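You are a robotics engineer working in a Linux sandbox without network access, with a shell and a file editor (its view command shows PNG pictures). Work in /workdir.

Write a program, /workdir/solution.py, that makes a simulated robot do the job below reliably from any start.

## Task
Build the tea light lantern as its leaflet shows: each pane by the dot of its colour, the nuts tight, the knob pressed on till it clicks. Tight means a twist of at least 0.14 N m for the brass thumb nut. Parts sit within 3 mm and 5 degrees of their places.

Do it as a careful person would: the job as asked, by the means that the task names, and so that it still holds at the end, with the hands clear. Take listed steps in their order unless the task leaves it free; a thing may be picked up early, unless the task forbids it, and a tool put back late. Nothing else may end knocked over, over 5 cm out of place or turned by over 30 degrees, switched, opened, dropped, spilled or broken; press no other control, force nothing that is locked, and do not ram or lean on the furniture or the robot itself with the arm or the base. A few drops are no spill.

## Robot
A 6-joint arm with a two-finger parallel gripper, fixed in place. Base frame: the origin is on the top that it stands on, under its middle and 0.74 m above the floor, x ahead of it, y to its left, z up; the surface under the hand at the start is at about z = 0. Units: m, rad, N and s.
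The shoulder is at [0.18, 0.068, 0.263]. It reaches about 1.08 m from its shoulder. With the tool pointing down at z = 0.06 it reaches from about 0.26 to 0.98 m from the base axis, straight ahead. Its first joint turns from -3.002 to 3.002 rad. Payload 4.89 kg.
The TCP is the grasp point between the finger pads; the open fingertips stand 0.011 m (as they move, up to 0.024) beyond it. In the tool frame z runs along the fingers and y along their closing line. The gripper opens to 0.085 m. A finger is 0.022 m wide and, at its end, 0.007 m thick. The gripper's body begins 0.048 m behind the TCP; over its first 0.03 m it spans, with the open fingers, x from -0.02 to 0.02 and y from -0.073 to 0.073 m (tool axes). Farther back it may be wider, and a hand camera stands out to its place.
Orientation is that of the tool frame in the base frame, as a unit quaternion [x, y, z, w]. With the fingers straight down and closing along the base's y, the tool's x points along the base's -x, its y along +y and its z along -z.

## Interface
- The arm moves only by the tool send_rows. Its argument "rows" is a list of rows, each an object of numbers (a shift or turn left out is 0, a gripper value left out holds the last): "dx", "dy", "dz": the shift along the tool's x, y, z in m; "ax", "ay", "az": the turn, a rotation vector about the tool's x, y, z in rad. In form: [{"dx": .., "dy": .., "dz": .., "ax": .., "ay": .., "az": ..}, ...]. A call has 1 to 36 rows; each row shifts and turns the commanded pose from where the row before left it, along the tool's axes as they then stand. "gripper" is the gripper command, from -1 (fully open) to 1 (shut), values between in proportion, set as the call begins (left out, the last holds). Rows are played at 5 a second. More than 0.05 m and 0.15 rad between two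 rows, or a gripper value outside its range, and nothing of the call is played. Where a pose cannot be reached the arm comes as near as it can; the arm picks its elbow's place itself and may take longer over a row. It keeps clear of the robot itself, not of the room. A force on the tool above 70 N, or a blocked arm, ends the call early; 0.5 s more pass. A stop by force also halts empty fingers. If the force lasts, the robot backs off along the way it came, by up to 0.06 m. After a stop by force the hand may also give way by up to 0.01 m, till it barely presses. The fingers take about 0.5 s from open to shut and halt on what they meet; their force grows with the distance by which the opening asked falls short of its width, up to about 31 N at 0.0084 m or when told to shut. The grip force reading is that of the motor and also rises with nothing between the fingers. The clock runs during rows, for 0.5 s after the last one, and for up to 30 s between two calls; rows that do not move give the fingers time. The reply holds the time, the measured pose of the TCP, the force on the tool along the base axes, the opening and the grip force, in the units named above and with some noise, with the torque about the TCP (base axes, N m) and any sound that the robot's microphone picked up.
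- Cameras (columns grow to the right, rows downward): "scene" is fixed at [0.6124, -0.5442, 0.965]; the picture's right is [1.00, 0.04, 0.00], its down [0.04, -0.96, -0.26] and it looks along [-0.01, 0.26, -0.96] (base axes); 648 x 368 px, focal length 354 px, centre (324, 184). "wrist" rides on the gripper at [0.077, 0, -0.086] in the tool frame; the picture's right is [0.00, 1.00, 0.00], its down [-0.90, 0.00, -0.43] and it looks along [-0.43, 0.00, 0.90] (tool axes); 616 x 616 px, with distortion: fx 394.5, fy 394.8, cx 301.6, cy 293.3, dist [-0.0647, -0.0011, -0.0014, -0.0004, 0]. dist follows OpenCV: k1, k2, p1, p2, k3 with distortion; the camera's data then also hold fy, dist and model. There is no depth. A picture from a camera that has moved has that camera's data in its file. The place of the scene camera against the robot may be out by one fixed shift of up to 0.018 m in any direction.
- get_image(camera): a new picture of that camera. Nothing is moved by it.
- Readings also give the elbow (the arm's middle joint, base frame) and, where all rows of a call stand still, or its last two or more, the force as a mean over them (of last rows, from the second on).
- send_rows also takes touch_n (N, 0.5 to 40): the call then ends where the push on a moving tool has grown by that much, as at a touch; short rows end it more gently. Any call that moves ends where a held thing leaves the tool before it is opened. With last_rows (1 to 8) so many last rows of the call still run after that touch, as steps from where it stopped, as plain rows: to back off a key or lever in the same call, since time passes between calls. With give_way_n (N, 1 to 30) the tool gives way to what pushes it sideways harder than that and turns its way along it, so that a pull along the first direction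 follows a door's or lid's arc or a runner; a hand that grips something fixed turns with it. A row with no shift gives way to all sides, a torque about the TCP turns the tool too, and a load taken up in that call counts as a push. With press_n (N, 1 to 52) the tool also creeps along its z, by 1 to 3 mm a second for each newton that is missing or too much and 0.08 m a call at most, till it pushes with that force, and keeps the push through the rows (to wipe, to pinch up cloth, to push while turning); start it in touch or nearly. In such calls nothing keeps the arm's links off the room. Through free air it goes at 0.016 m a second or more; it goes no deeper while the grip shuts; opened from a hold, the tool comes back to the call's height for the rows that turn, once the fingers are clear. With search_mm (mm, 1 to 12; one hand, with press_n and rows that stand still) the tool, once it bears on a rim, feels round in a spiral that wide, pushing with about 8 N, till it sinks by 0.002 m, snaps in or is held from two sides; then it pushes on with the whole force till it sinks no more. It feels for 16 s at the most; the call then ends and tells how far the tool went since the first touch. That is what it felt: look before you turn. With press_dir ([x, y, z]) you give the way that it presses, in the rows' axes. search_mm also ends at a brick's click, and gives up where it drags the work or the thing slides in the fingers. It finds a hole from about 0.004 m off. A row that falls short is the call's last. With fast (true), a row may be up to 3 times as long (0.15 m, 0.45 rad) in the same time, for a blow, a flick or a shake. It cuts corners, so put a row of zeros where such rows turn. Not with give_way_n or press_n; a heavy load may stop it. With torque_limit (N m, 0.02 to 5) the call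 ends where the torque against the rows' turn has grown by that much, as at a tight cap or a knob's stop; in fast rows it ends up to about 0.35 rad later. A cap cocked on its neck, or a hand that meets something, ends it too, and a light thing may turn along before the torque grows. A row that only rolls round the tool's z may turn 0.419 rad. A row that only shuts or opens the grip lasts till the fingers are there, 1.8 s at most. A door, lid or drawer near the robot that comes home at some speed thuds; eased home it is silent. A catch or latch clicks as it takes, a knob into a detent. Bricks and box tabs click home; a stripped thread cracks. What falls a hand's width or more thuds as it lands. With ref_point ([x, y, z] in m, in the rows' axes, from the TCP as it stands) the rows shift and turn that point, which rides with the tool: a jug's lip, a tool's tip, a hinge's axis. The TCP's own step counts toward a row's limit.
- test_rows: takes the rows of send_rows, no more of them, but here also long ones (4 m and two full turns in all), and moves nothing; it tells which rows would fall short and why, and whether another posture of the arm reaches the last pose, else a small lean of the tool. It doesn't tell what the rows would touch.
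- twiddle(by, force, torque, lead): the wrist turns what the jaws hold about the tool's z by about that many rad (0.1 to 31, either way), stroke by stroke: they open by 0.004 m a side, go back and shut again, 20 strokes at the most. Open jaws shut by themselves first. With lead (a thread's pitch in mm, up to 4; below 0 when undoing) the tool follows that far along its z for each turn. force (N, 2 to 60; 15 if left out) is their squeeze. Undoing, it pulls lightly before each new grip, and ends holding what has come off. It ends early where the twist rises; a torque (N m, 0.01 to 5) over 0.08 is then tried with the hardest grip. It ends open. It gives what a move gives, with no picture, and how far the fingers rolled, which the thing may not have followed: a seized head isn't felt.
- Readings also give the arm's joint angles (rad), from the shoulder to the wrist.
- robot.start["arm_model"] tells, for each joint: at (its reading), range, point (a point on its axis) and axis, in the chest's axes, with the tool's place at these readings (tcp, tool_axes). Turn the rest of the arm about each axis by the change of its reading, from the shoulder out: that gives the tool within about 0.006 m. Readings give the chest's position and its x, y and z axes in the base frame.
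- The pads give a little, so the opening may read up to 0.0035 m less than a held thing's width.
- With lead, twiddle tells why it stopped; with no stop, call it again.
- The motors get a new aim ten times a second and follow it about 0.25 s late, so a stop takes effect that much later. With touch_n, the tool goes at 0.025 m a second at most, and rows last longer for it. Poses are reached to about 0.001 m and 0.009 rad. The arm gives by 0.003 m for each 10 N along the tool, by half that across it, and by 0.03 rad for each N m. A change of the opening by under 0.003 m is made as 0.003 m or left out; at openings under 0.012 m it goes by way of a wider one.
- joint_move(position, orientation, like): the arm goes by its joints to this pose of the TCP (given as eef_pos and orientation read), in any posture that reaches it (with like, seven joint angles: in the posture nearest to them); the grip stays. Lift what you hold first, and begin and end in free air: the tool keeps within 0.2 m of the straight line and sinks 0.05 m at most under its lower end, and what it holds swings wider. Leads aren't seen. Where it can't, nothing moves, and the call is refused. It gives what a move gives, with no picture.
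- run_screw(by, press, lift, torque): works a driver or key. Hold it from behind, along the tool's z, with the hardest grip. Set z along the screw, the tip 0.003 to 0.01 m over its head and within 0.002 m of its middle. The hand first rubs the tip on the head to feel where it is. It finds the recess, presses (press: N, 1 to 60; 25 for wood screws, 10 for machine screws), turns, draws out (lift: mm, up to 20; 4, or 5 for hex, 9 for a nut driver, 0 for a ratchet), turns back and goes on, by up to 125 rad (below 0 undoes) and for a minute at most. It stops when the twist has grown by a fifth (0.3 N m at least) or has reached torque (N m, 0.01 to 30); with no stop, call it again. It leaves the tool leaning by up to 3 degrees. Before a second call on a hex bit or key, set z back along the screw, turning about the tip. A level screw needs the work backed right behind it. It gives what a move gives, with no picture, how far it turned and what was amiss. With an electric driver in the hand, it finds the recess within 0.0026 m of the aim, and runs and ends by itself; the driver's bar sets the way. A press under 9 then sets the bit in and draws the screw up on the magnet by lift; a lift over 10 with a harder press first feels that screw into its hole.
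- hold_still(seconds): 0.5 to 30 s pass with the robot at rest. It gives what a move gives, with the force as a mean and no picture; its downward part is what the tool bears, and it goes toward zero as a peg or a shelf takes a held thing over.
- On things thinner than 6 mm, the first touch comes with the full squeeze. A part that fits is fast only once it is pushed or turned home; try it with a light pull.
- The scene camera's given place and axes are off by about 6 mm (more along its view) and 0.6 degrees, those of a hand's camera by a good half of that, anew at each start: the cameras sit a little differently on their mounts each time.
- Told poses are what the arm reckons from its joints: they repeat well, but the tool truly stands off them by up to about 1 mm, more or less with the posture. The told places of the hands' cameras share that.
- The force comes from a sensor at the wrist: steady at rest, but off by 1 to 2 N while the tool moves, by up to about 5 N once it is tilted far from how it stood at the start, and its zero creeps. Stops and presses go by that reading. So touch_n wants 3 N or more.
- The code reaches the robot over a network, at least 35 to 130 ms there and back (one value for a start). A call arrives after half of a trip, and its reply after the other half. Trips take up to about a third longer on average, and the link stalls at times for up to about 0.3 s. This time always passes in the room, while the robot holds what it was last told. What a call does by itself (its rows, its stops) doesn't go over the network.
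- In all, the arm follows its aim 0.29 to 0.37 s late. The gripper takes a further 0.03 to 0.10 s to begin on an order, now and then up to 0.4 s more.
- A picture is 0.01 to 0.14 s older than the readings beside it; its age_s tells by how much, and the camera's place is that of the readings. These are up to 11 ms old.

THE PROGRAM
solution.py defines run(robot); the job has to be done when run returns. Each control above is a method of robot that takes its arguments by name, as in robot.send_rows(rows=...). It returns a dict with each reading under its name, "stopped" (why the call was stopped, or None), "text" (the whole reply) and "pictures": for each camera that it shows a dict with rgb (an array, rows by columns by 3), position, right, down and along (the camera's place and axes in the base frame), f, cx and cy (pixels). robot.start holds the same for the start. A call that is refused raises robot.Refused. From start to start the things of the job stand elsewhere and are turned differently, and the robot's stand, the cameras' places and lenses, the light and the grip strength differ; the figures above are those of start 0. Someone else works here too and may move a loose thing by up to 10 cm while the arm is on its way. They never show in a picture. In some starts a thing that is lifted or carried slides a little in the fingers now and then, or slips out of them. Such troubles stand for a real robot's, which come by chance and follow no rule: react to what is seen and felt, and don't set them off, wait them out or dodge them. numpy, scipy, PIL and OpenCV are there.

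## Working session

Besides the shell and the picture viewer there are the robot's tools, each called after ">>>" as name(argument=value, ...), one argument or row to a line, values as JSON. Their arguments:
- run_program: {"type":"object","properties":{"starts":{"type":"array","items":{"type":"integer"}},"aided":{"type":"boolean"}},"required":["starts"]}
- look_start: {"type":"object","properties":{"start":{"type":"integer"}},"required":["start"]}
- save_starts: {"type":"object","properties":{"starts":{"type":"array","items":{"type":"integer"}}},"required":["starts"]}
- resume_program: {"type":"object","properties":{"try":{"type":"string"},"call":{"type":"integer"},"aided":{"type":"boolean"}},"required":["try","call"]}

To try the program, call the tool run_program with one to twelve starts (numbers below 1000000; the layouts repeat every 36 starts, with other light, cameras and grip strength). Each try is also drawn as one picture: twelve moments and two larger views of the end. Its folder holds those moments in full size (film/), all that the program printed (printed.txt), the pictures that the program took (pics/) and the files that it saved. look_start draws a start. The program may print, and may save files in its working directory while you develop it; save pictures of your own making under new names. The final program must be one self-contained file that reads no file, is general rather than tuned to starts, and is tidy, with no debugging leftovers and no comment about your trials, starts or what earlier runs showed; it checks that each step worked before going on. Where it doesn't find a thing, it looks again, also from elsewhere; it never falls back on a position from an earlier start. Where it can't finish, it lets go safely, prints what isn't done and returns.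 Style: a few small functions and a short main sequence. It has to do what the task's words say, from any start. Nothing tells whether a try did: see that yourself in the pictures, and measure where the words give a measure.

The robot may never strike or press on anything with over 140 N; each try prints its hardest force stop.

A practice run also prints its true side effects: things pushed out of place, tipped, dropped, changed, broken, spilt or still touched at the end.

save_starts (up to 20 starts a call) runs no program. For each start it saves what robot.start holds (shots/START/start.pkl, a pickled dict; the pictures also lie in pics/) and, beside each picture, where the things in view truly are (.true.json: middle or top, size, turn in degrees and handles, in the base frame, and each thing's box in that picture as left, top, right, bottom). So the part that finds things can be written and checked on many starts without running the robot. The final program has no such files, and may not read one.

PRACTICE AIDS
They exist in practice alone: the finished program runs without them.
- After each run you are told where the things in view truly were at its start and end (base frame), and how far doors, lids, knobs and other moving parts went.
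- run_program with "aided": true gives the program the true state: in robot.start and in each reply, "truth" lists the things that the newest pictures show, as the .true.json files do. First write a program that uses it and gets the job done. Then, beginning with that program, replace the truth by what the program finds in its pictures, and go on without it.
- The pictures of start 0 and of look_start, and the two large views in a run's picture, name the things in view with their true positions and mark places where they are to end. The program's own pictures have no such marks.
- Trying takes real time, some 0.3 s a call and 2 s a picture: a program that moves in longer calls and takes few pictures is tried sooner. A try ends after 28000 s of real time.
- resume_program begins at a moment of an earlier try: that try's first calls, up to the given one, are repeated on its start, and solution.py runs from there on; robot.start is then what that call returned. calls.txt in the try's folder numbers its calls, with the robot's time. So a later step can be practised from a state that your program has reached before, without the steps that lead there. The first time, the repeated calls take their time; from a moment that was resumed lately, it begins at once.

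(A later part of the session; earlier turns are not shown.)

```bash
cd /workdir && cat src/e_bench.py
```

```text
# ---------------------------------------------------------------- the bench

# The loose parts: how many there are of each and how high they stand before the work begins.
KIT = {FRAME: (1, 12), COWL: (1, 0), POST: (4, 0), **{pane: (1, 6) for pane in PANES},
       HOLDER: (1, 0), COASTER: (1, 0), TEA_LIGHT: (1, 0), NUT: (4, 0), KNOB: (1, 0)}
GOOD_FIT, FAIR_FIT, POOR_FIT = 0.42, 0.33, 0.24
LYING_BONUS = 1.15  # a part on its side shows fainter edges
HEADROOM, TALLEST = 28, 290


class Bench:
    """The arm, its camera and what they know of the things on the table."""

    def __init__(self, robot):
        self.robot, self.arm = robot, Arm(robot)
        self.told_seat = inv(self.arm.pose) @ camera_pose(robot.start["pictures"]["wrist"])
        self.seat, self.wood = self.told_seat, WOOD
        self.lantern = Thing(Lantern(), flat(z=-1000))
        self.loose, self.racks, self.dots = [], {}, {}
        self.overview, self.bumps, self.inspected, self.faults = [], [], [], []
        self.held = self.hold = self.imprint = self.map = None
        self.origin = flat()

    def things(self, but=None):
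        return [thing for thing in [self.lantern, *self.loose, *self.racks.values()] if thing is not but]

    def lacking(self, part):
        """How many of a part are neither built in nor known on the table."""
        return KIT[part][0] - sum(thing.shape.part is part for thing in self.loose + self.lantern.shape.parts)

    def put(self, thing, place):
        """Notes where a loose thing is; a pane that stands in the rack tells where that is."""
        thing.pose = place
        if thing not in self.loose:
            self.loose.append(thing)
        if thing.shape in PANES and abs(place[2, 3] - KIT[thing.shape][1]) < 3:
            self.racks[thing.shape] = Thing(RACK, flat(*place[:2, 3], 0, yaw_of(place)))

    def forget(self, thing):
        """Gives up a loose thing's place; it may turn up anywhere now."""
        self.loose.remove(thing)
        self.inspected = []

    def look(self):
        reply = self.robot.get_image(camera="wrist")
        picture = reply["pictures"]["wrist"]
        view = View(picture, camera_pose(picture) @ inv(self.told_seat), self.seat, self.arm.gap, self.wood)
        if self.held:
            self.held.pose = view.tool @ self.hold
        snap(self, view, reply)  # dev
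        return view

    def move(self, *goals, **options):
        """Moves the tool and tells whether it arrived; notices when a held thing is lost on the way."""
        arrived = self.arm.move(*goals, **options)
        if not arrived: note("    stop", self.arm.pose[:3, 3], "gap", self.arm.gap, self.arm.reply["stopped"], self.arm.sounds[-30:])  # dev
        if self.held and (self.arm.empty() or "left the tool" in (self.arm.reply["stopped"] or "")):
            lost, self.held = self.held, None
            self.forget(lost)
            note("SLIP", lost.shape.name, "at", (self.arm.pose @ self.hold - self.origin)[:3, 3], self.arm.asked, self.arm.gap, self.arm.reply["grasp_force"])  # dev
            raise Trouble(f"the {lost.shape.name} slipped out of the fingers")
        return arrived

    def safe_height(self, way):
        """How high the tool has to be for the hand and its load to clear everything along a way."""
        load = apply(self.hold, self.held.shape.edges[:, :3]) if self.held else np.zeros((0, 3))
        poses = [way[0]] + [tool for start, end in zip(way, way[1:]) for tool in between(start, end, 2000, 0.3)]
        depths = [tool[2, 3] - np.vstack([hand_points(tool, 0), hand_points(tool, FULL_GAP), apply(tool, load)])[:, 2].min()
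                  for tool in poses]
        return self.lantern.shape.top() + HEADROOM + max(depths)

    def route(self, goal):
        """Waypoints to a pose over the top of everything, or None where the arm cannot go there."""
        start = self.arm.aim
        if not reachable(goal):
            return None
        if norm(goal[:2, 3] - start[:2, 3]) < 15 and norm(turn_of(inv(goal) @ start)) < 0.15:
            return [goal] if self.arm.can_pass(goal) else None
        turn = wrap(bearing(goal[:2, 3]) - bearing(start[:2, 3]))
        middle = bearing(start[:2, 3]) + turn / 2
        for detour in ([], [pointing(heading(middle) * 520 + UP * max(start[2, 3], goal[2, 3]), middle)],
                       [flat(yaw=turn / 3) @ start], [flat(yaw=-turn / 3) @ goal],
                       [flat(yaw=turn / 3) @ start, pointing(heading(middle) * 560, middle)]):
            height = self.safe_height([start, *detour, goal])
            way = [raised(tool, max(0, height - tool[2, 3])) for tool in (start, *detour, goal)] + [goal]
            if self.arm.can_pass(*way):
                return way
        return None

    def travel(self, goal):
        """Goes to a pose over the top of everything; tells whether the arm could."""
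        way = self.route(goal)
        arrived = way is not None and self.move(*way)
        if way and self.arm.reply["stopped"]:
            raise Trouble("the hand met something on its way")
        return arrived

    def over_table(self, points):
        """Whether all the points lie over the open table, where nothing tall stands."""
        return self.map is None or sample(self.map, (points[:, :2] + MAP_SPAN) / MAP_CELL, cv2.INTER_NEAREST).all()

    def look_at(self, point, distance, yaw, leans=(-15, 0, -30, 15, 30)):
        """A picture with a point a little above its middle, from the first lean that is safe and within reach."""
        for farther, lean in itertools.product((1, 1.3, 1.7) if distance < 350 else (1,), leans):
            tool = pointing((0, 0, 0), yaw, lean * DEG)
            tool[:3, 3] = point - apply(tool @ self.seat, np.array((0, -0.12, 1)) * distance * farther)
            tool = raised(tool, max(0, self.safe_height([tool]) - tool[2, 3]))
            hand = hand_points(tool, FULL_GAP)
            if self.over_table(hand[hand[:, 2] < TALLEST]) and self.travel(tool):
                return self.look()
        note("    no view of", point, distance, yaw)  # dev
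        return None

    def find_base(self, guess):
        """Looks for the base, beginning at a bearing and going on to both sides."""
        for turn in (0, 25, -25, 55, -55, 90, -90, 125, -125):
            yaw = guess + turn * DEG
            if not self.travel(pointing(heading(yaw) * 480 + UP * 380, yaw)):
                continue
            view = self.look()
            for spot in itertools.islice(spots([view], BASE, heading(yaw) * 650, 500, 0), 2):
                place, score = search([view], self.lantern.shape, flat(*spot), 25)
                if FAIR_FIT < score < 0.55 and (closer := self.look_at(spot, 380, bearing(spot))):
                    place, score = search([closer], self.lantern.shape, place, 25)
                note("base", place[:2, 3], score)  # dev
                if score > (GOOD_FIT if self.dots else 0.55):
                    return place
        raise Trouble("the base was not found")

    def study_base(self):
        """Looks at the base from all round: that gives the camera's seat, the wood's tone and the dots."""
        top = apply(self.lantern.pose, UP * PLATE_TOP)
        ways = [(0, -15), (-75, 10), (-160, -15), (60, 10), (130, -15)]
        views = [self.look_at(top, 285, bearing(top) + yaw * DEG, (lean, 0, -25)) for yaw, lean in ways]
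        views = [view for view in views if view]
        if len(views) < 3:
            raise Trouble("the base could not be seen from all round")
        correction, place = calibrate(views, self.lantern.pose)
        for view in views:
            view.pose = view.tool @ self.seat @ correction
        note("seat", correction[:3, 3], turn_of(correction) * 1000, place[:3, 3], yaw_of(place) / DEG, [match([view], BASE, place, 0)[1] for view in views])  # dev
        if min(match([view], BASE, place, 0)[1] for view in views) < 0.5:
            raise Trouble("the base could not be measured")
        self.seat, self.lantern.pose = self.seat @ correction, flat(*place[:3, 3], yaw_of(place))
        change = tone(views, place, np.vstack([circle(radius) for radius in (115, 135, 155)]), 0)
        for view in views:
            view.tones -= change
        self.wood, self.overview = self.wood + change, [view.table_only() for view in views]
        tones = np.array([tone(views, place, circle(3, DOT * x, DOT * y, 8), PLATE_TOP)[1:] for x, y in SIDES])
        order = min(itertools.permutations(DOT_TONES), key=lambda names: norm(tones - [DOT_TONES[n] for n in names]))
        self.dots = {colour: side for side, colour in enumerate(order)}

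    def locate_lantern(self, view):
        """Measures where the lantern stands now; looks for it where it has been moved."""
        before = self.lantern.pose
        place, score = locate([view], self.lantern.shape, before, self.loose, 5)
        note("  lantern", (inv(before) @ place)[:3, 3], yaw_of(inv(before) @ place) / DEG, score)  # dev
        if score > POOR_FIT:
            self.lantern.pose = place
            return
        show(view, self.lantern.shape, place)  # dev
        self.lantern.pose = nearest_turn(self.find_base(bearing(before[:2, 3])), before, BASE.period)
        raise Trouble("the lantern had been moved")

    def survey(self, shift=0):
        """Pictures of the whole work area."""
        yaw, distance = bearing(self.lantern.pose[:2, 3]), norm(self.lantern.pose[:2, 3])
        stations = [(distance + 130, -150, 10), (distance / 2 + 170, -150, -10), (290, -130, -25),
                    (290, 130, -25), (distance / 2 + 170, 150, -10), (distance + 130, 150, 10)]
        views = [self.look_at(heading(yaw) * (ahead - shift) + heading(yaw + PI / 2) * (aside - shift), 450, yaw,
                              (lean, lean - 15, lean + 15)) for ahead, aside, lean in stations]
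        views = [view for view in views if view]
        self.overview[5:11] = [view.table_only() for view in views]
        return views

    def look_round(self, point, distance, turns):
        """Pictures of a place from several sides, as far round as the arm gets."""
        views = []
        for turn, lean in turns:
            tries = (self.look_at(point, distance, bearing(point) + turn * share, (lean, -10, -25, 20, 35))
                     for share in (1, 0.6, 0.3))
            views += itertools.islice(filter(None, tries), 1)
        self.overview[11:] = self.overview[11:][-5:] + [view.table_only() for view in views]
        return views

    def is_new(self, point):
        """Whether a point belongs to no known thing."""
        return (all(thing.distance(point) > 0 for thing in self.things())
                and all(thing.distance([*point[:2], thing.middle()[2]]) > 3 for thing in self.loose))

    def candidates(self, views, shapes, levels, centre, span):
        """The new things of these shapes that the pictures may show, each with its fit; the best comes first."""
        found = []
        for shape, level in {(shape, level) for shape in shapes for level in (KIT[shape.part][1], *levels)}:
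            leads = (spot for spot in spots(views, shape, centre, span, level)
                     if self.over_table(spot[None]) and self.is_new(spot + UP * shape.height / 2))
            for spot in itertools.islice(leads, self.lacking(shape.part) + 2):
                if nearest := facing(views, spot + UP * shape.height / 2):
                    place, score = search(nearest, shape, flat(*spot), max(10, shape.radius / 2), self.things())
                    if score > POOR_FIT and has_colour(nearest, shape, place):
                        found.append((score * (LYING_BONUS if 0 < shape.tilt < 180 else 1), Thing(shape, place)))
        found.sort(key=lambda pair: -pair[0])
        note("candidates", *["%s t%d %s %.2f;" % (t.shape.name, t.shape.tilt, t.pose[:3, 3].round(), s) for s, t in found[:24]])  # dev
        return found

    def accept(self, candidates):
        for score, thing in candidates:
            if score > GOOD_FIT and self.lacking(thing.shape.part) and self.is_new(thing.middle()):
                note("accept", thing.shape.name, thing.shape.tilt, thing.pose[:3, 3], yaw_of(thing.pose) / DEG, score)  # dev
                self.put(thing, thing.pose)

    def missing(self):
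        """The parts that are neither built in nor known on the table, in every way that they may lie."""
        return [shape for shape in [*KIT, *FALLEN] if self.lacking(shape.part)]

    def inspect(self, point, before, far_views=()):
        """Looks closely at a place for a missing part. A post that lies there has its foot towards where it was before."""
        self.inspected.append(point)
        views = self.look_round(point, 220, [(-1.6, 10), (0, -10), (1.2, 10)])
        views += facing(far_views, point, 2) if len(views) < 2 else []
        candidates = self.candidates(views, self.missing(), (0, 6, 12, 20), point, 70)
        for _, thing in candidates:
            if thing.shape is LYING_POST:
                thing.pose = nearest_turn(thing.pose, flat(yaw=bearing(thing.pose[:2, 3] - before[:2])), PI)
            if thing.shape is FRAME:
                thing.pose = refine(views, FRAME, thing.pose, (3, 3, 4, 0.1, 0.1, 0.05), self.things(), reaches=(8, 6, 4, 3, 2))
        self.accept(candidates)

    def seek(self, views):
        """Follows up what may be a missing part in pictures from afar."""
        self.map = open_table(self.overview, self.things())
        for _, thing in self.candidates(views, self.missing(), (20,), self.lantern.pose[:3, 3], 560)[:12]:
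            point = thing.middle()
            if self.lacking(thing.shape.part) and self.is_new(point) and all(
                    norm((point - seen)[:2]) > 25 for seen in self.inspected):
                self.inspect(point, self.origin[:3, 3], views)

    def take_stock(self):
        """Finds the parts as they have been laid out."""
        views = self.survey()
        for shape in KIT:
            self.accept(self.candidates(views, [shape], (), self.lantern.pose[:3, 3], 560))
        self.seek(views)

    def recognise(self, views, thing, reach):
        """Measures a loose thing anew; forgets it where the pictures do not show it at its place."""
        place, score = locate(views, thing.shape, thing.pose, self.things(but=thing), reach)
        note("  see", thing.shape.name, (inv(thing.pose) @ place)[:3, 3], turn_of(inv(thing.pose) @ place) / DEG, score, colour_share(views, thing.shape.colour, apply(place, thing.shape.inside))[0].mean())  # dev
        show(views[0], thing.shape, place)  # dev
        if score > (FAIR_FIT if has_colour(views, thing.shape, place) else GOOD_FIT + 0.03):
            self.put(thing, place)
            return True
        self.forget(thing)
        return False

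    def review(self, point):
        """Looks at a place from two sides, and brings up to date what is known of the things round it."""
        point = np.array([*point[:2], 20])
        views = self.look_round(point, 340, [(-0.6, -10), (0.6, -10)])
        for thing in list(self.loose):
            if norm(thing.middle() - point) < 150 and len(facing(views, thing.middle())) == 2:
                self.recognise(views, thing, 8)
        self.seek(views)

    def find(self, part):
        """A loose one of a part: one that stands if there is any, and of those the most convenient."""
        for shift in (0, 80, -80, None):
            known = [thing for thing in self.loose if thing.shape.part is part]
            if known:
                return min(known, key=lambda thing: (thing.shape.tilt, abs(norm(thing.pose[:2, 3]) - 600)))
            if shift is not None:
                self.seek(self.survey(shift))
        raise Trouble(f"no {part.name} was found")
```

```bash
cd /workdir && cat src/f_work.py
```

```text
# ---------------------------------------------------------------- choosing grasps and places

FRAME_WALL = 45.8
SPIRAL = [(0, 0), (0, 1.1), (0, -1.1), (1.2, 0), (-1.2, 0), *circle(2.1, count=8)]


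def clearance(points, things):
    """How near the points come to any of the things."""
    gaps = [30.0]
    for thing in things:
        near = norm(points[:, :2] - thing.pose[:2, 3], axis=1) < thing.shape.radius + 30
        gaps.extend(thing.distance(points[near]))
    return min(gaps)


def doubt(points, views):
    """Grows with the points behind which no picture has shown the bare table; those near the table count most."""
    points = points[points[:, 2] < 250][::3]
    unseen = colour_share(views, "table", points)[0] == 0
    return 4 * np.average(unseen, weights=np.where(points[:, 2] < 120, 3, 1)) + np.log1p(unseen @ (points[:, 2] < 40))


def strain(tool):
    """Grows as a pose nears the end of the arm's range or the robot's own body."""
    first, roll, spare = posture(tool)
    wrist = norm((tool[:2, 3] - WRIST_TO_TCP * tool[:2, 2]) - (FIRST_AXIS, 0))
    return abs(roll) / 8 + max(0, 295 - wrist) / 4 + max(0, -1.88 - first) * 40 + max(0, 10 - spare) / 5


def grasp_at(shape, x, y, lean):
    """The tool pose that grips a shape at a spot, with a lean."""
    width, tips, corners = shape.grip
    return pointing((x, y, max(tips, corners + 11 * abs(np.sin(lean)))), 0, lean) @ flat(z=-fingertip(width))


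def grasps(thing):
    """Tool poses that would hold a thing, with the opening on the way in; a lean, a narrow or an off-centre one costs."""
    shape = thing.shape
    yaws = np.arange(0, 2 * PI, PI if shape in (*PANES, LYING_POST) else PI / 2 if shape.period else PI / 12)
    places = {FRAME: [(0, FRAME_WALL), (0, -FRAME_WALL)], LYING_POST: [(x, 0) for x in range(-30, 31, 15)]}
    tight = 18 if shape in PANES else 9
    for lean, yaw, (x, y), (spare, shift) in itertools.product(
            np.arange(-60, 61, 6) * DEG, yaws, places.get(shape, [(0, 0)]), {(18, 0), (tight, 0), (tight, 5), (tight, -5)}):
        x += shift - np.clip(lean * 25, -14, 14) * (shape in PANES) + 3.5 * np.sign(lean) * (shape.tilt == 180)
        tool = thing.pose @ flat(yaw=yaw) @ grasp_at(shape, x, y, lean)
        yield 12 * abs(lean) + (18 - spare) / 4 + abs(shift) / 2, (tool, shape.grip[0] + spare)


def placings(bench, shape, hold, seat):
    """The turns in which a thing held like this can be set on its seat; the best comes first."""
    if shape is NUT and (tilt_of(hold) < PI - 3 * DEG or abs(hold[0, 3]) > 2.5):
        return []
    found = []
    first = 0 if shape.period else -yaw_of(inv(hold))
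    for yaw in first + np.arange(0, 2 * PI, shape.period or PI / 4):
        tool = bench.lantern.pose @ seat @ flat(yaw=yaw) @ inv(hold)
        if reachable(tool) and reachable(raised(tool, 140 - seat[2, 3])):
            room = clearance(hand_points(tool, shape.grip[0] + 8), [bench.lantern])
            if room > 1.2:
                found.append((max(0, 5 - room) + strain(tool), yaw))
    return [seat @ flat(yaw=yaw) for _, yaw in sorted(found)]


@functools.cache
def tipped_back(shape, degrees):
    return Tipped(shape.part, shape.tilt - degrees, shape.waist, shape.grip[0])


def overturns(shape, hold):
    """A fallen thing's shape and hold after turns about the pads that bring it to its next rest; the greatest first."""
    for degrees, yaw in itertools.product((0, 5, 10, 15), (0,) if shape.period else yaw_of(inv(hold)) + np.array((0, PI))):
        after = tipped_back(shape, min(shape.tilt, 90) - (degrees // 3 if shape.part is POST else degrees))
        new_hold = hold @ flat(yaw=yaw) @ shape.rest @ inv(after.rest)
        palm = apply(inv(new_hold), HAND_BODY)
        tips = apply(inv(new_hold), np.vstack(fingers(round(shape.grip[0]))))
        if palm[:, 2].min() > 4 and tips[:, 2].min() > -1.5 and tilt_of(new_hold) > PI - 66 * DEG:
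            yield after, new_hold


def sequel(bench, shape, hold, seat):
    """What it costs later on to hold a thing like this."""
    if not shape.tilt:
        return 0 if seat is None or placings(bench, shape, hold, seat) else 6
    for after, new_hold in overturns(shape, hold):
        return 8 * (PI - tilt_of(new_hold)) ** 2 + (after.tilt % 90) / 4
    return 20


def sight_line(bench, tool, thing):
    """Points on the way from the camera to a thing."""
    return np.linspace((tool @ bench.seat)[:3, 3], thing.middle(), 16)


def blocked_before(bench, tool):
    """How often the fingers have met something in about this pose."""
    return sum(norm((tool - bump)[:3, 3]) < 30 and abs(tool[:3, 1] @ bump[:3, 1]) > 0.9 for bump in bench.bumps)


def plan_grasp(bench, thing, seat):
    """The best grasp that the arm can get to, its opening, and the way to the pose from which to look first."""
    def judge(tool, opening):
        if not (reachable(tool) and reachable(raised(tool, bench.lantern.shape.top() + HEADROOM))):
            return None
        points = hand_points(tool, opening)
        if clearance(points, others) < 1 or points[:, 2].min() < 0.5:
            return None
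        room = min(clearance(points, others), clearance(apply(tool, HAND_BODY), others) - 6)
        hidden = sum(max(0, 10 - clearance(sight_line(bench, raised(tool, z), thing), others)) for z in (0, 80))
        return (doubt(points, bench.overview) + np.interp(room, (-5, 1, 12), (45, 2.5, 0))
                + hidden / 8 * (thing.shape not in PANES)
                + strain(tool) + 5 * blocked_before(bench, tool) + sequel(bench, thing.shape, inv(tool) @ thing.pose, seat))

    others = bench.things(but=thing)
    for tool, opening in itertools.islice(best_first(list(grasps(thing)), judge), 60):
        way = bench.route(raised(tool, 80))
        if way and bench.arm.can_pass(*way, tool):
            note("grasp", thing.shape.name, thing.shape.tilt, tool[:3, 3], "posture", np.array(posture(tool)), "lean", (PI - tilt_of(tool)) / DEG, "way", len(way), "opening", opening, "hold x", (inv(tool) @ thing.pose)[0, 3])  # dev
            return tool, opening, way
    raise Trouble(f"the {thing.shape.name} is out of reach")


def free_places(bench):
    """Poses on the bare table at which the held thing can be put down and taken up again; the best comes first."""
    def judge(place):
        cost = 0
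        for tool in (place @ inv(bench.hold), place @ grasp_at(shape, 0, 0, -min(shape.tilt, 90) * DEG / 2)):
            points = hand_points(tool, shape.grip[0] + 18)
            room = clearance(points, others)
            if room < 5 or points[:, 2].min() < -5 or not reachable(tool) or not reachable(raised(tool, 140)):
                return None
            cost += 2 * doubt(points, bench.overview) + (30 - room) / 10 + strain(tool)
        return cost

    shape, others, options = bench.held.shape, bench.things(but=bench.held), []
    middle = bearing(bench.lantern.pose[:2, 3])
    turns = np.arange(0, 2 * PI, PI / 4) if shape.tilt or tilt_of(bench.hold) < PI - 0.3 else (0,)
    for distance, yaw in itertools.product(range(370, 800, 30), middle + np.arange(-0.84, 0.85, 0.06)):
        spot = heading(yaw) * distance
        rings = np.array([circle(radius, *spot[:2], 16) for radius in (8, shape.radius, shape.radius + 20, shape.radius + 55)])
        rings = np.dstack([rings, np.zeros((4, 16))])
        bare = colour_share(bench.overview, "table", rings)[0] > 0.25
        if (bare[:3].all() and clearance(rings[:3].reshape(-1, 3) + UP * 5, others) > 10
                and norm(spot - bench.lantern.pose[:3, 3]) > 165):
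            cost = norm(spot - bench.arm.pose[:3, 3]) / 300 + 4 * (1 - bare[3].mean())
            options += [(cost, (flat(*spot, yaw + turn + PI - yaw_of(inv(bench.hold))),)) for turn in turns]
    return [place for place, in itertools.islice(best_first(options, judge), 12)]


# ---------------------------------------------------------------- handling

def approach(bench, thing, seat):
    """Goes over a loose thing and measures it from there; gives the tool pose for the grasp and the opening."""
    shape, planned = thing.shape, thing.pose
    tool, opening, way = plan_grasp(bench, thing, seat)
    if not bench.move(*way, gripper=-1.0):
        raise Trouble(f"the way to the {shape.name} was blocked")
    views = []
    for aside in (45, -45) if shape in PANES else (0,):
        if aside:
            bench.move(way[-1] @ flat(y=aside, z=-20))
        views.append(bench.look())
    if not bench.recognise(views, thing, 8):
        raise Trouble(f"the {shape.name} has gone from its place")
    if abs(yaw_of(inv(planned) @ thing.pose)) > 0.3:
        return approach(bench, thing, seat)
    return thing.pose @ inv(planned) @ tool, opening


def pick(bench, thing, seat):
    """Takes a loose thing, after a last look with the fingers round it, and lifts it."""
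    arm, shape = bench.arm, thing.shape
    width, tips, _ = shape.grip
    tool, opening = approach(bench, thing, seat)
    arm.grip(opening)
    bench.move(raised(tool, 80))
    arrived = bench.move(raised(tool, shape.height - tips + 8), step=5, touch_n=6)
    arm.settle()
    if not (arrived and bench.move(tool, step=4, touch_n=6)):
        bench.bumps.append(tool)
        raise Trouble(f"the fingers met something beside the {shape.name}")
    arm.settle()
    if shape not in PANES:
        before = thing.pose
        if not bench.recognise([bench.look()], thing, 5) or norm((thing.pose - before)[:3, 3]) > 3:
            raise Trouble(f"the {shape.name} has gone from its place")
    arm.grip(width - (2 if shape is TEA_LIGHT else 5))
    note("  closed", width, arm.asked, arm.gap, arm.reply["grasp_force"])  # dev
    if arm.empty() or arm.gap > width + (1.2 if shape is NUT else 2.5):
        arm.grip(opening)
        bench.forget(thing)
        raise Trouble(f"the fingers did not close on the {shape.name} as they should")
    take_hold(bench, thing)
    bench.move(raised(arm.aim, 25), step=8)


def take_hold(bench, thing):
    """Measures how the fingers have closed on a thing."""
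    view, shape = bench.look(), thing.shape
    place = view.tool @ squared(shape, inv(view.tool) @ thing.pose)
    if shape not in PANES:
        along_pads = flat(*place[:3, 3], bearing(view.tool[:3, 1]) + PI / 2)
        place = refine([view], shape, place, (2, 0, 0, 0, 0, 0), bench.things(but=thing), along_pads)
    note("  hold moved", view.tool[:3, :3].T @ (place - thing.pose)[:3, 3], turn_of(inv(thing.pose) @ place) / DEG, match([view], shape, place, 0)[1])  # dev
    bench.held, bench.hold, bench.origin = thing, inv(view.tool) @ place, place
    bench.imprint = Imprint(view, shape, place)


def squared(shape, hold):
    """A hold as the shut pads enforce it: midway between them, with its faces flat on them."""
    closing = np.round(hold[1, :3]) if shape.period else unit(hold[1, :3] * (1, 1, 0))
    pads = flat(z=12)
    hold = pads @ pose(turn=swing(hold[:3, :3] @ closing, np.array([0, 1.0, 0]))) @ inv(pads) @ hold
    hold[1, 3] = np.sign(hold[1, 3]) * FRAME_WALL * (shape is FRAME)
    return hold


def check_hold(bench, view):
    """Notices where the held thing has slid in the fingers."""
    hold, score = follow(view, bench.imprint, bench.hold)
    slide = view.tool[:3, :3] @ (hold - bench.hold)[:3, 3]
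    note("  hold", (hold - bench.hold)[:3, 3], turn_of(hold @ inv(bench.hold)) / DEG, score, "gap", bench.arm.gap)  # dev
    show(view, bench.held.shape, view.tool @ hold)  # dev
    if score > GOOD_FIT and (norm(slide[:2]) > 1.3 or abs(slide[2]) > 2):
        note("  SLID")  # dev
        bench.hold = hold
    bench.held.pose = view.tool @ bench.hold


def line_up(bench, goal):
    """Brings the held thing's foot exactly to a pose."""
    arm = bench.arm
    bench.move(goal @ inv(bench.hold), step=15)
    for _ in range(5):
        miss = (goal - arm.pose @ bench.hold)[:3, 3]
        if abs(miss[:2]).max() < 0.58:
            break
        bench.move(pose(np.round(miss) * (1, 1, 0)) @ arm.aim)
    note("  miss", miss, _)  # dev


def foot_height(bench):
    return (bench.arm.pose @ bench.hold)[2, 3] - bench.lantern.pose[2, 3]


def lower(bench, height, step, force):
    """Lowers the held thing's foot to a height; tells whether it got there without touching."""
    depth = foot_height(bench) - height
    arrived = depth < 0.5 or bench.move(raised(bench.arm.aim, -depth), step=step, touch_n=force)
    note("  lower", height, arrived, "foot", (inv(bench.lantern.pose) @ bench.arm.pose @ bench.hold)[:3, 3], np.array(bench.arm.reply["ft_force"]))  # dev
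    return arrived


def sink(bench, entry, floor):
    """Feels the held thing in past an entry and down onto a floor; tells whether it rests there.

    A pane may have slid down in the fingers unseen, so it may come to rest early.
    """
    early = 26 if bench.held.shape in PANES else 2.3
    if lower(bench, max(entry - 4, floor + 1), 1, 4) and lower(bench, floor + 6, 3.5, 6):
        lower(bench, floor - 6, 1, 6)
    if floor + 1.5 < foot_height(bench) < max(entry - 3, floor + 4):
        lower(bench, floor - 6, 1, 10)
    return -2.3 < foot_height(bench) - floor < early


def sight(bench):
    view = bench.look()
    if bench.held.shape not in PANES:
        check_hold(bench, view)
    bench.locate_lantern(view)


def insert(bench, seat, entry):
    """Sets the held thing on its seat, feeling round in a spiral where it catches on the rim."""
    shape = bench.held.shape
    over = raised(seat, entry + 5 - seat[2, 3])
    high = raised(seat, bench.lantern.shape.top() + HEADROOM - seat[2, 3])
    if not bench.travel(bench.lantern.pose @ high @ inv(bench.hold)):
        raise Trouble("the way to the lantern was blocked")
    sight(bench)
    bench.move(bench.lantern.pose @ high @ inv(bench.hold))
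    if shape in PANES:
        line_up(bench, bench.lantern.pose @ raised(over, 25))
    if not bench.move(bench.lantern.pose @ raised(over, 3) @ inv(bench.hold), step=4, touch_n=5):
        raise Trouble(f"the {shape.name} met something over the lantern")
    for attempt, offset in enumerate(SPIRAL[:5] if shape in PANES else SPIRAL):
        if attempt % 3 == 0:
            sight(bench)
        line_up(bench, bench.lantern.pose @ over @ flat(*offset))
        if sink(bench, entry, seat[2, 3]):
            return
        stuck_inside = shape in PANES and foot_height(bench) < entry - 20
        bench.move(raised(bench.arm.aim, entry + 5 - foot_height(bench)), step=8)
        if stuck_inside:
            break
    raise Trouble(f"the {shape.name} would not go into its place")


def release(bench):
    """Opens the fingers a little and draws them up, clear of the thing."""
    thing, bench.held = bench.held, None
    thing.pose = bench.arm.pose @ bench.hold
    bench.arm.grip(thing.shape.grip[0] + 8)
    bench.move(raised(bench.arm.aim, 10), raised(bench.arm.aim, 70))
    bench.arm.grip(FULL_GAP)


def touch_down(bench, places):
    """Lowers the held thing onto the first of the places that the arm can get to, and gives that place."""
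    for place in places:
        way = bench.route(raised(place, 90) @ inv(bench.hold))
        if way and bench.arm.can_pass(*way, place @ inv(bench.hold)):
            note("touch down", bench.held.shape.name, bench.held.shape.tilt, place[:3, 3], "lean", 180 - tilt_of(bench.hold) / DEG)  # dev
            if bench.move(*way) and lower(bench, place[2, 3] + 30, 5, 6):
                line_up(bench, raised(place, 30))
                if lower(bench, place[2, 3] + 6, 3, 5):
                    lower(bench, place[2, 3] - 12, 1, 5)
                return place
    raise Trouble(f"there is no place to put the {bench.held.shape.name} down")


def set_down(bench):
    """Puts the held thing on the bare table, or a pane back into its rack."""
    thing = bench.held
    place = touch_down(bench, [bench.origin] if thing.shape in PANES else free_places(bench) + [bench.origin])
    release(bench)
    thing.pose = flat(*thing.pose[:2, 3], place[2, 3], yaw_of(place))


def stand_up(bench):
    """Turns the held, fallen thing towards upright as far as the hand can, puts it down and sees how it comes to rest."""
    thing = bench.held
    for shape, hold in [*overturns(thing.shape, bench.hold), (thing.shape, bench.hold)]:
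        thing.shape, bench.hold = shape, hold
        if places := free_places(bench):
            break
    touch_down(bench, places)
    release(bench)
    bench.forget(thing)
    bench.inspect(thing.middle(), apply(thing.pose, (-100, 0, 0)))
    if bench.lacking(thing.shape.part):
        bench.review(thing.middle())


def square_up(bench):
    """Stands the held pane on the table between loose fingers and grips it anew, straight from above."""
    arm, shape = bench.arm, bench.held.shape
    place = flat(*touch_down(bench, free_places(bench))[:3, 3], bearing(arm.aim[:3, 1]) - PI / 2)
    thing, bench.held = bench.held, None
    arm.grip(12)
    bench.move(place @ grasp_at(shape, 0, 0, 0), step=4, turn_step=0.06)
    arm.settle()
    arm.grip(0)
    view = bench.look()
    place = view.tool @ squared(shape, inv(view.tool) @ place)
    place = max((place @ flat(x) for x in np.arange(-14, 14, 0.5)), key=lambda trial: match([view], PANE_CORNER, trial, 0)[1])
    place = refine([view], PANE_CORNER, place, (1, 0, 0, 0, 0, 0))
    note("  squared up", (inv(view.tool) @ place)[:3, 3], match([view], PANE_CORNER, place, 0)[1], len(view.edges(PANE_CORNER, place)[0]))  # dev
    bench.held, bench.hold = thing, inv(view.tool) @ place
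    bench.move(raised(arm.aim, 30), step=8)


def regrip(bench):
    shape = bench.held.shape
    (stand_up if shape is not shape.part else square_up if shape in PANES else set_down)(bench)


def feel_top(bench, seat):
    """Feels with the shut fingers whether the pane on a seat is all the way down."""
    arm = bench.arm
    top = bench.lantern.pose @ raised(seat, PANES[0].height)
    tool = min((top @ flat(yaw=yaw) @ pointing((0, 3.5, fingertip(0)), 0) for yaw in (0, PI)),
               key=lambda tool: norm(turn_of(inv(arm.aim) @ tool)))
    arm.grip(0)
    bench.move(raised(tool, 45))
    if bench.move(raised(tool, 5), step=4, touch_n=10):
        bench.move(raised(tool, -6), step=1, touch_n=4)
    height = (arm.pose - tool)[2, 3]
    note("  top", height)  # dev
    bench.move(raised(tool, 60))
    arm.grip(FULL_GAP)
    return abs(height) < 3


def press_home(bench, seat):
    """Presses on the knob with the shut fingers, harder each time; tells whether it clicked."""
    arm = bench.arm
    top = bench.lantern.pose @ raised(seat, KNOB.height + fingertip(0))
    tool = min((pointing(top[:3, 3], yaw_of(top) + yaw) for yaw in (0, PI)), key=strain)
    arm.grip(0)
    if not bench.travel(raised(tool, 12)):
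        raise Trouble("the way to the knob was blocked")
    arm.settle()
    bench.move(raised(tool, -5), step=1.5, touch_n=4)
    for force in (12, 22, 32, 42, 50):
        if "snap" not in arm.sounds:
            arm.act(bench.robot.send_rows(rows=[{"dz": 0.0}] * 8, press_n=force))
            note("  press", force, arm.pose[2, 3] - tool[2, 3], arm.reply["ft_force"], arm.sounds)  # dev
    bench.move(raised(arm.aim, 70))
    arm.grip(FULL_GAP)
    return "snap" in arm.sounds


def screw_down(bench):
    """Turns the held nut down its rod until it is tight."""
    rolled = 0
    for _ in range(6):
        reply = bench.arm.act(bench.robot.twiddle(by=DEV_BY, force=15, torque=0.2, lead=1))
        rolled += reply["fingers rolled"]
        note("  twiddle", rolled, foot_height(bench), reply["stopped"], bench.arm.sounds)  # dev
        if DEV_BY < 20: return True  # dev
        if reply["stopped"] and "torque asked" in reply["stopped"]:
            return foot_height(bench) < NUT_SEAT + 2.5
    return False
```

```bash
cd /workdir && cat src/g_main.py devhooks.py build.sh x_drop2.py sm.sh
```

```text
# ---------------------------------------------------------------- the job

NUT_SEAT = 105
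ATTEMPTS = 7


def leaflet(dots):
    """The steps in their order: the part, its seat on the base and the height at which it begins to go in."""
    return [(COASTER, flat(z=17), 20), (HOLDER, flat(z=25.5), 30), (TEA_LIGHT, flat(z=27.5), 39),
            *[(POST, flat(x, y, 17, k * PI / 2), ROD_TOP) for k, (x, y) in enumerate(CORNERS)],
            *[(pane, flat(yaw=dots[pane.colour] * PI / 2) @ flat(ROD, 0, 20.5, PI / 2), 95) for pane in PANES],
            (FRAME, flat(z=95), ROD_TOP),
            *[(NUT, flat(*CORNERS[k], 111), ROD_TOP) for k in (0, 2, 1, 3)],
            (COWL, flat(z=98), 105), (KNOB, flat(z=141.5), 148)]


def get_bearings(bench):
    """Finds the base, starting where the scene camera looks, and then the loose parts."""
    scene = camera_pose(bench.robot.start["pictures"]["scene"])
    guess = bearing(scene[:3, 3] - scene[:3, 2] * scene[2, 3] / scene[2, 2])
    for attempts_left in (2, 1, 0):
        bench.lantern.pose = bench.find_base(guess)
        try:
            bench.study_base()
            break
        except Trouble:
            if not attempts_left:
                raise
    bench.take_stock()


def make_room(bench):
    """Moves the small parts away that the hand could hardly get at once the lantern has grown beside them."""
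    finished = Thing(Lantern(), bench.lantern.pose)
    for shape, seat, _ in leaflet(bench.dots):
        finished.shape.add(shape, seat)
    for thing in [thing for thing in bench.loose if thing.shape in (NUT, COWL, KNOB)]:
        if not any(reachable(tool) and clearance(hand_points(tool, opening), [finished]) > 8
                   for cost, (tool, opening) in grasps(thing) if cost < 0.1):
            note("hemmed in", thing.shape.name, thing.pose[:2, 3])  # dev
            pick(bench, thing, None)
            set_down(bench)


def take(bench, part, seat):
    """Gets a part into the fingers so that it can be set on its seat; gives the seat in the turn that suits."""
    for _ in range(6):
        if not bench.held:
            pick(bench, bench.find(part), seat)
        for turned_seat in placings(bench, part, bench.hold, seat) if bench.held.shape is part else []:
            if bench.route(bench.lantern.pose @ turned_seat @ inv(bench.hold)):
                return turned_seat
        regrip(bench)
    raise Trouble(f"no grasp of the {part.name} suits its place")


def fit_part(bench, shape, seat, entry):
    """One step of the leaflet."""
    seat = take(bench, shape, seat)
    note("  seat", seat[:3, 3], yaw_of(seat) / DEG)  # dev
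    thing = bench.held
    bench.arm.sounds = ""
    insert(bench, seat, entry)
    done = True
    if shape is NUT:
        done, seat = screw_down(bench), raised(seat, NUT_SEAT - seat[2, 3])
    release(bench)
    bench.forget(thing)
    if shape in PANES:
        done = feel_top(bench, seat)
    if shape is KNOB:
        done = press_home(bench, seat)
    view = bench.look()
    place, score = match([view], shape, bench.lantern.pose @ seat, 2, others=bench.things())
    note("  left", done, (inv(bench.lantern.pose @ seat) @ place)[:3, 3], score, has_colour([view], shape, place))  # dev
    show(view, shape, place)  # dev
    if score < POOR_FIT and not has_colour([view], shape, place):
        raise Trouble(f"the {shape.name} did not stay in its place")
    if not done:
        bench.faults.append(f"the {shape.name} is not home")
    bench.lantern.shape.add(shape, seat)


def recover(bench):
    """Makes a fresh start: a held thing is gripped anew; else the place of the trouble is looked at again."""
    if bench.held:
        regrip(bench)
    else:
        point = bench.arm.pose[:3, 3]
        bench.move(raised(bench.arm.aim, 70))
        bench.arm.grip(FULL_GAP)
        bench.review(point)


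def carry_out(bench, action, *arguments):
    """Does something, with several fresh starts after trouble."""
    for attempt in range(ATTEMPTS):
        try:
            if attempt:
                recover(bench)
            return action(bench, *arguments)
        except Trouble as trouble:
            note("TROUBLE", trouble)  # dev
            dev_trouble(bench, trouble)  # dev
            if attempt == ATTEMPTS - 1:
                raise


def withdraw(bench):
    """Puts down what is still held and takes the hand clear."""
    with contextlib.suppress(Trouble):
        if bench.held:
            set_down(bench)
    bench.arm.move(raised(bench.arm.aim, max(30, 260 - bench.arm.aim[2, 3])))


def run(robot):
    bench = Bench(robot)
    dev_begin(bench)  # dev
    try:
        if not bench.dots:  # dev
            get_bearings(bench)
        if not bench.lantern.shape.parts:  # dev
            with contextlib.suppress(Trouble):
                carry_out(bench, make_room)
        checkpoint(bench)  # dev
        for step in leaflet(bench.dots)[len(bench.lantern.shape.parts):DEV_STOP]:
            carry_out(bench, fit_part, *step)
            checkpoint(bench)  # dev
    except (Trouble, robot.Refused) as trouble:
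        bench.faults.append(f"{trouble}, so the lantern has only {len(bench.lantern.shape.parts)} of its parts")
    withdraw(bench)
    print("Not done: " + "; ".join(bench.faults) + "." if bench.faults else "The lantern is built.")


import pickle as _pk, time as _time, os as _os, glob as _glob
DEV_BY=4; DEV_STOP=99; DEV_RESUME=None
_log=[None]; _t0=_time.time(); _shown=[]; _bench=[None]; _count=[0]; _truth={}
def note(*a):
    if _log[0] is None: _log[0]=open('log.txt','w')
    def f(x):
        if isinstance(x,np.ndarray): return '['+' '.join('%.2f'%v if abs(v)<10 else '%.1f'%v for v in x.ravel())+']'
        if isinstance(x,(float,np.floating)): return '%.2f'%x
        if isinstance(x,(tuple,list)): return '('+' '.join(f(y) for y in x)+')'
        return str(x)[:110]
    t=_bench[0].arm.reply['t'] if _bench[0] else 0
    print('%4.0f'%t,*map(f,a),file=_log[0],flush=True)
def snap(bench,v,reply):
    _bench[0]=bench; _count[0]+=1; v.number=_count[0]; tr=reply.get('truth')
    v.meta=dict(tool=v.tool,seat=bench.seat,gap=bench.arm.gap,wood=bench.wood,held=bench.held and bench.held.shape.name,hold=bench.hold,t=bench.arm.reply['t'],
        things=[(_key(t.shape),t.pose) for t in bench.loose+list(bench.racks.values())],lantern=bench.lantern.pose,parts=[(t.shape.name,t.pose) for t in bench.lantern.shape.parts],truth=tr)
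    _pk.dump(v.meta,open('view%03d.pkl'%_count[0],'wb'))
    if tr and bench.held:
        c=[t for t in (tr['things'] if isinstance(tr,dict) else tr) if bench.held.shape.name in t['name'] and (bench.held.shape is not TEA_LIGHT or 'white' in t['name'])]
        if c and norm(np.array([t['centre'] for t in c])*1000-bench.held.middle(),axis=1).min()<40:
            m=apply(v.tool@bench.hold,UP*(14 if bench.held.shape is TEA_LIGHT else bench.held.shape.height/2)); t=min(c,key=lambda t:norm(np.array(t['centre'])*1000-m))
            note('    v%d truth-est (tool axes)'%v.number,v.tool[:3,:3].T@(np.array(t['centre'])*1000-m),'tilt',t['tilt'])
def show(view,shape,place,others=()):
    p=view.project(apply(place,view.edges(shape,place,others)[0])); q=view.project(apply(place,shape.edges[:,:3]))
    c=(q.min(0)+q.max(0))/2; h=int(min(308,max(q.max(0)-q.min(0))/2+25)); lo=np.clip(c-h,0,616-2*h).astype(int); z=300/(2*h)
    im=cv2.resize(view.rgb[lo[1]:lo[1]+2*h,lo[0]:lo[0]+2*h,::-1],(300,300),interpolation=cv2.INTER_CUBIC if z>1 else cv2.INTER_AREA)
    for r in (p-lo+.5)*z-.5: cv2.circle(im,tuple(np.round(r*16).astype(int).tolist()),10,(255,255,0),-1,cv2.LINE_AA,4)
    cv2.putText(im,'%s v%d t%.0f'%(shape.name,view.number,_bench[0].arm.reply['t']),(3,14),0,.45,(0,255,0),1)
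    _shown.append(1); cv2.imwrite('show%03d.jpg'%len(_shown),im)
_SH={s.name:s for s in [BASE,*KIT,RACK]}
def _key(s): return s.name if s.part is s else (s.name,s.tilt,s.waist,s.grip[0])
def _shape(k): return _SH[k] if isinstance(k,str) else ([s for s in FALLEN if _key(s)==k] or [Tipped(_SH[k[0]],*k[1:])])[0]
def checkpoint(bench):
    bench.robot.hold_still(seconds=0.5); n=len(bench.lantern.shape.parts)
    d=dict(seat=bench.seat,told_seat=bench.told_seat,wood=bench.wood,dots=bench.dots,base=bench.lantern.pose,aim=bench.arm.aim,pose=bench.arm.pose,t=bench.arm.reply['t'],
        racks=[(k.name,t.pose) for k,t in bench.racks.items()],loose=[(_key(t.shape),t.pose) for t in bench.loose],built=[(t.shape.name,t.pose) for t in bench.lantern.shape.parts],
        overview=[getattr(v,'source',(None,v.number)) for v in bench.overview])
    _pk.dump(d,open('cp_%02d.pkl'%n,'wb')); note('CHECKPOINT',n,'real',_time.time()-_t0,'cpu',_time.process_time(),'MB',__import__('resource').getrusage(0).ru_maxrss//1000)
def dev_begin(b):
    _bench[0]=b; t=b.robot.start['t']
    if t<1: return
    best=[(abs(d['t']+.6-t)+norm(d['pose'][:3,3]-b.arm.pose[:3,3]),f,d) for f in _glob.glob('/workdir/runs/*/cp_[0-9][0-9].pkl') for d in [_pk.load(open(f,'rb'))]]
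    e,path,d=min(best,key=lambda x:x[0]); note('RESUME',path,e); here=_os.path.dirname(path)
    b.arm.aim=d['aim']; b.seat,b.told_seat,b.wood,b.dots=d['seat'],d['told_seat'],d['wood'],d['dots']; b.lantern.pose=d['base']
    b.racks={_SH[n]:Thing(RACK,p) for n,p in d.get('racks',[])}
    for n,p in d['loose']: b.put(Thing(_shape(n),p),p)
    for n,p in d['built']: b.lantern.shape.add(_SH[n],p)
    for src,k in d['overview']:
        v=load_views(src or here,[k])[0]; v.source=(src or here,k); b.overview.append(v.table_only())
    b.map=open_table(b.overview,b.things())
def dev_trouble(b,trouble):
    _count.append(1)
    if len(_count)>14 or str(trouble).startswith('no ') and str(trouble).endswith('found'): raise SystemExit('dev stop: %s'%trouble)
    if 'slipped' in str(trouble): note(b.arm.reply['text'].replace('\n',' | ')[-89:])
def load_views(d,which=None):
    import json
    fs=[f for f in sorted(_glob.glob(d+'/pics/*_wrist.png'),key=lambda f:int(f.split('/')[-1].split('_')[0]))]; ps=sorted(_glob.glob(d+'/view*.pkl')); fs=fs[len(fs)-len(ps):]; out=[]
    last=_pk.load(open(ps[-1],'rb'))
    for k,(f,p) in enumerate(zip(fs,ps),1):
        if which is not None and k not in which: continue
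        P=json.load(open(f[:-4]+'.json')); P['rgb']=cv2.imread(f)[:,:,::-1].copy(); m=_pk.load(open(p,'rb'))
        v=View(P,m['tool'],last['seat'],m['gap'],last['wood']); v.number=k; v.meta=m; v.things=[Thing(_shape(n),q) for n,q in m['things']]
        if 'lantern' in m:
            v.lantern=Thing(Lantern(),m['lantern'])
            for n,q in m['parts']: v.lantern.shape.add(_SH[n],q)
        out.append(v)
    return out
_SH['junk']=Shape('junk','none',[turned((20,0),(20,30))])
#!/bin/bash
cd /workdir; cat src/*.py devhooks.py > solution.py; for a in "$@"; do if [ -f "$a" ]; then cat "$a" >> solution.py; else echo "$a" >> solution.py; fi; done; python lint.py


def dev_drop(bench, rng):
    thing = bench.held
    places = free_places(bench)
    if not places:
        raise Trouble("dev: no place")
    for place in places[min(len(places) - 1, rng.integers(0, 3)):]:
        tool = raised(place, rng.uniform(45, 80)) @ inv(bench.hold)
        tool = tool @ pose(turn=(0, rng.choice((-1, 1)) * rng.uniform(0.35, 0.7), 0))
        if bench.travel(tool):
            break
    bench.held = None
    bench.forget(thing)
    bench.origin = place
    bench.arm.grip(thing.shape.grip[0] + 5)
    bench.robot.hold_still(seconds=1)


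def dev_find(self, part):
    for shift in (0, 80):
        if self.lacking(part):
            self.seek(self.survey(shift))
    known = [thing for thing in self.loose if thing.shape.part is part]
    if not known:
        raise Trouble("dev: none")
    return min(known, key=lambda thing: (-thing.shape.tilt, -self.loose.index(thing)))


def run(robot):
    bench = Bench(robot)
    dev_begin(bench)
    get_bearings(bench)
    Bench.find = dev_find
    rng = np.random.default_rng(int(abs(bench.lantern.pose[0, 3]) * 10))
    steps = {s[0]: s for s in leaflet(bench.dots)}
    for shape in DEV_PARTS:
        shape = _SH[shape]
        for phase in ("drop", "fetch"):
            for attempt in range(4):
                try:
                    if attempt or phase == "fetch":
                        recover(bench)
                    take(bench, shape, steps[shape][1])
                    bench.look()
                    if phase == "drop":
                        dev_drop(bench, rng)
                        note("DROPPED", shape.name)
                    else:
                        note("RESULT ok", shape.name, attempt, "cpu", _time.process_time())
                        set_down(bench)
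                    break
                except Trouble as trouble:
                    note("TROUBLE", shape.name, trouble)
            else:
                note("RESULT failed", shape.name)
                break
            if bench.lacking(shape) and phase == "fetch":
                note("RESULT lost", shape.name)
                KIT[shape] = (KIT[shape][0] - bench.lacking(shape), KIT[shape][1])
        if bench.lacking(shape):
            KIT[shape] = (KIT[shape][0] - bench.lacking(shape), KIT[shape][1])
    withdraw(bench)
#!/bin/bash
for d in runs/$1_start*; do echo "== ${d#*_start}: $(grep -c hemmed $d/log.txt)h $(grep -c squared $d/log.txt)q $(grep -c SLID $d/log.txt)s | $(grep -E "TROUBLE|SLIP|left False" $d/log.txt | grep -v 'slipped out' | sed 's/TROUBLE the //; s/ from its place//; s/\] .*/]/' | cut -c1-60 | head -${2:-8} | tr -s ' ' | tr '\n' ';')"; done
```

View /workdir/start0/pics/000_scene.png

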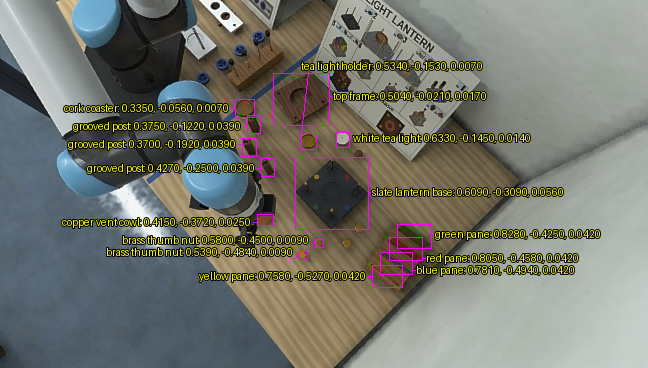

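```bash
cd /workdir && ls runs | tail -30; d=$(ls -d runs/025_start48*); grep -n -i -A25 "grasp tea" $d/log.txt | head -80; for d in runs/02[45]_start*; do grep -A6 "grasp tea" $d/log.txt | grep closed | head -1; done
```

```text
021_start5
021_start7
021_start8
022_start0
022_start22
022_start7
022_start8
023_start0
023_start22
023_start7
024_start11
024_start15
024_start2
024_start3
024_start33
024_start4
024_start5
024_start8
025_start15
025_start33
025_start45
025_start46
025_start48
025_start49
025_start50
025_start52
025_start53
025_start54
025_start55
025_start56
90: 180 grasp tea light 0 [683.6 -82.4 34.7] posture [-0.35 -0.61 297.2] lean 0.00 way 3 opening 56 hold x 0.00
91- 185   see tea light [-0.29 0.05 0.00] [0.00 0.00 0.00] 0.65 0.94
92- 193   see tea light [-0.13 -0.08 0.00] [0.00 0.00 0.00] 0.49 0.75
93- 194   closed 38 36.00 37.10 2.00
94- 194   hold moved [-0.63 0.28 -0.00] [-0.27 -0.07 0.00] 0.50
95- 196   seat [0.00 0.00 27.5] -105.12
96- 200     v36 truth-est (tool axes) [1.85 -0.39 2.97] tilt 0
97- 200   hold [0.51 -0.02 2.87] [-0.03 0.15 0.00] 0.85 gap 37.10
98- 200   SLID
99- 200   lantern [0.05 -0.10 0.00] -0.02 0.61
100- 206     v37 truth-est (tool axes) [1.40 -0.97 1.06] tilt 0
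101- 206   hold [0.17 -0.03 -0.04] [0.07 0.53 -0.00] 0.92 gap 37.10
102- 206   lantern [-0.07 -0.28 0.00] 0.04 0.65
103- 208   miss [-0.24 0.01 1.49] 0
104- 210   lower 35 True foot [0.27 -0.51 36.1] [-0.40 -0.40 -0.20]
105- 211   lower 33.50 True foot [0.17 -0.16 33.0] [0.30 -0.30 0.10]
106- 214     stop [665.7 -234.0 61.9] gap 36.70 stopped in row 12: the force on the tool changed by as much as was asked; the commanded pose now lies on the r 
107- 214   lower 21.50 False foot [0.38 -0.12 23.6] [0.30 -0.30 1.80]
108- 216 SLIP tea light at [-18.2 -152.3 44.1] 36.00 35.90 0.00
109- 216 TROUBLE the tea light slipped out of the fingers
110- 216 .0001, -0.0001, 0.2629] | chest axes: [[1.0, 0.0, 0.0], [0.0, 1.0, 0.0], [0.0, 0.0, 1.0]]
111- 224   see post [1.16 -0.48 0.00] [0.00 0.00 -0.08] 0.69 0.88
112- 224 candidates
113- 238 candidates
114- 254 candidates tea light t0 [417. 276.  20.] 0.28; tea light t0 [420. 284.   0.] 0.28;
115- 265 candidates
 138   closed 38 36.00 37.30 3.00
 171   closed 38 36.00 37.60 5.30
 222   closed 38 36.00 37.10 1.90
 135   closed 38 36.00 37.60 2.70
 169   closed 38 36.00 37.60 3.70
 181   closed 38 36.00 37.50 3.70
 167   closed 38 36.00 37.60 2.80
 141   closed 38 36.00 37.70 3.40
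 182   closed 38 36.00 37.60 5.30
 210   closed 38 36.00 37.60 2.10
 306   closed 38 36.00 37.10 2.40
 156   closed 38 36.00 38.00 4.40
 194   closed 38 36.00 37.10 2.00
 232   closed 38 36.00 38.10 3.80
 209   closed 38 36.00 37.60 3.70
 208   closed 38 36.00 37.60 4.90
 169   closed 38 36.00 37.60 3.10
 228   closed 38 36.00 37.60 5.20
 220   closed 38 36.00 38.00 5.60
 196   closed 38 36.00 37.60 3.10
```

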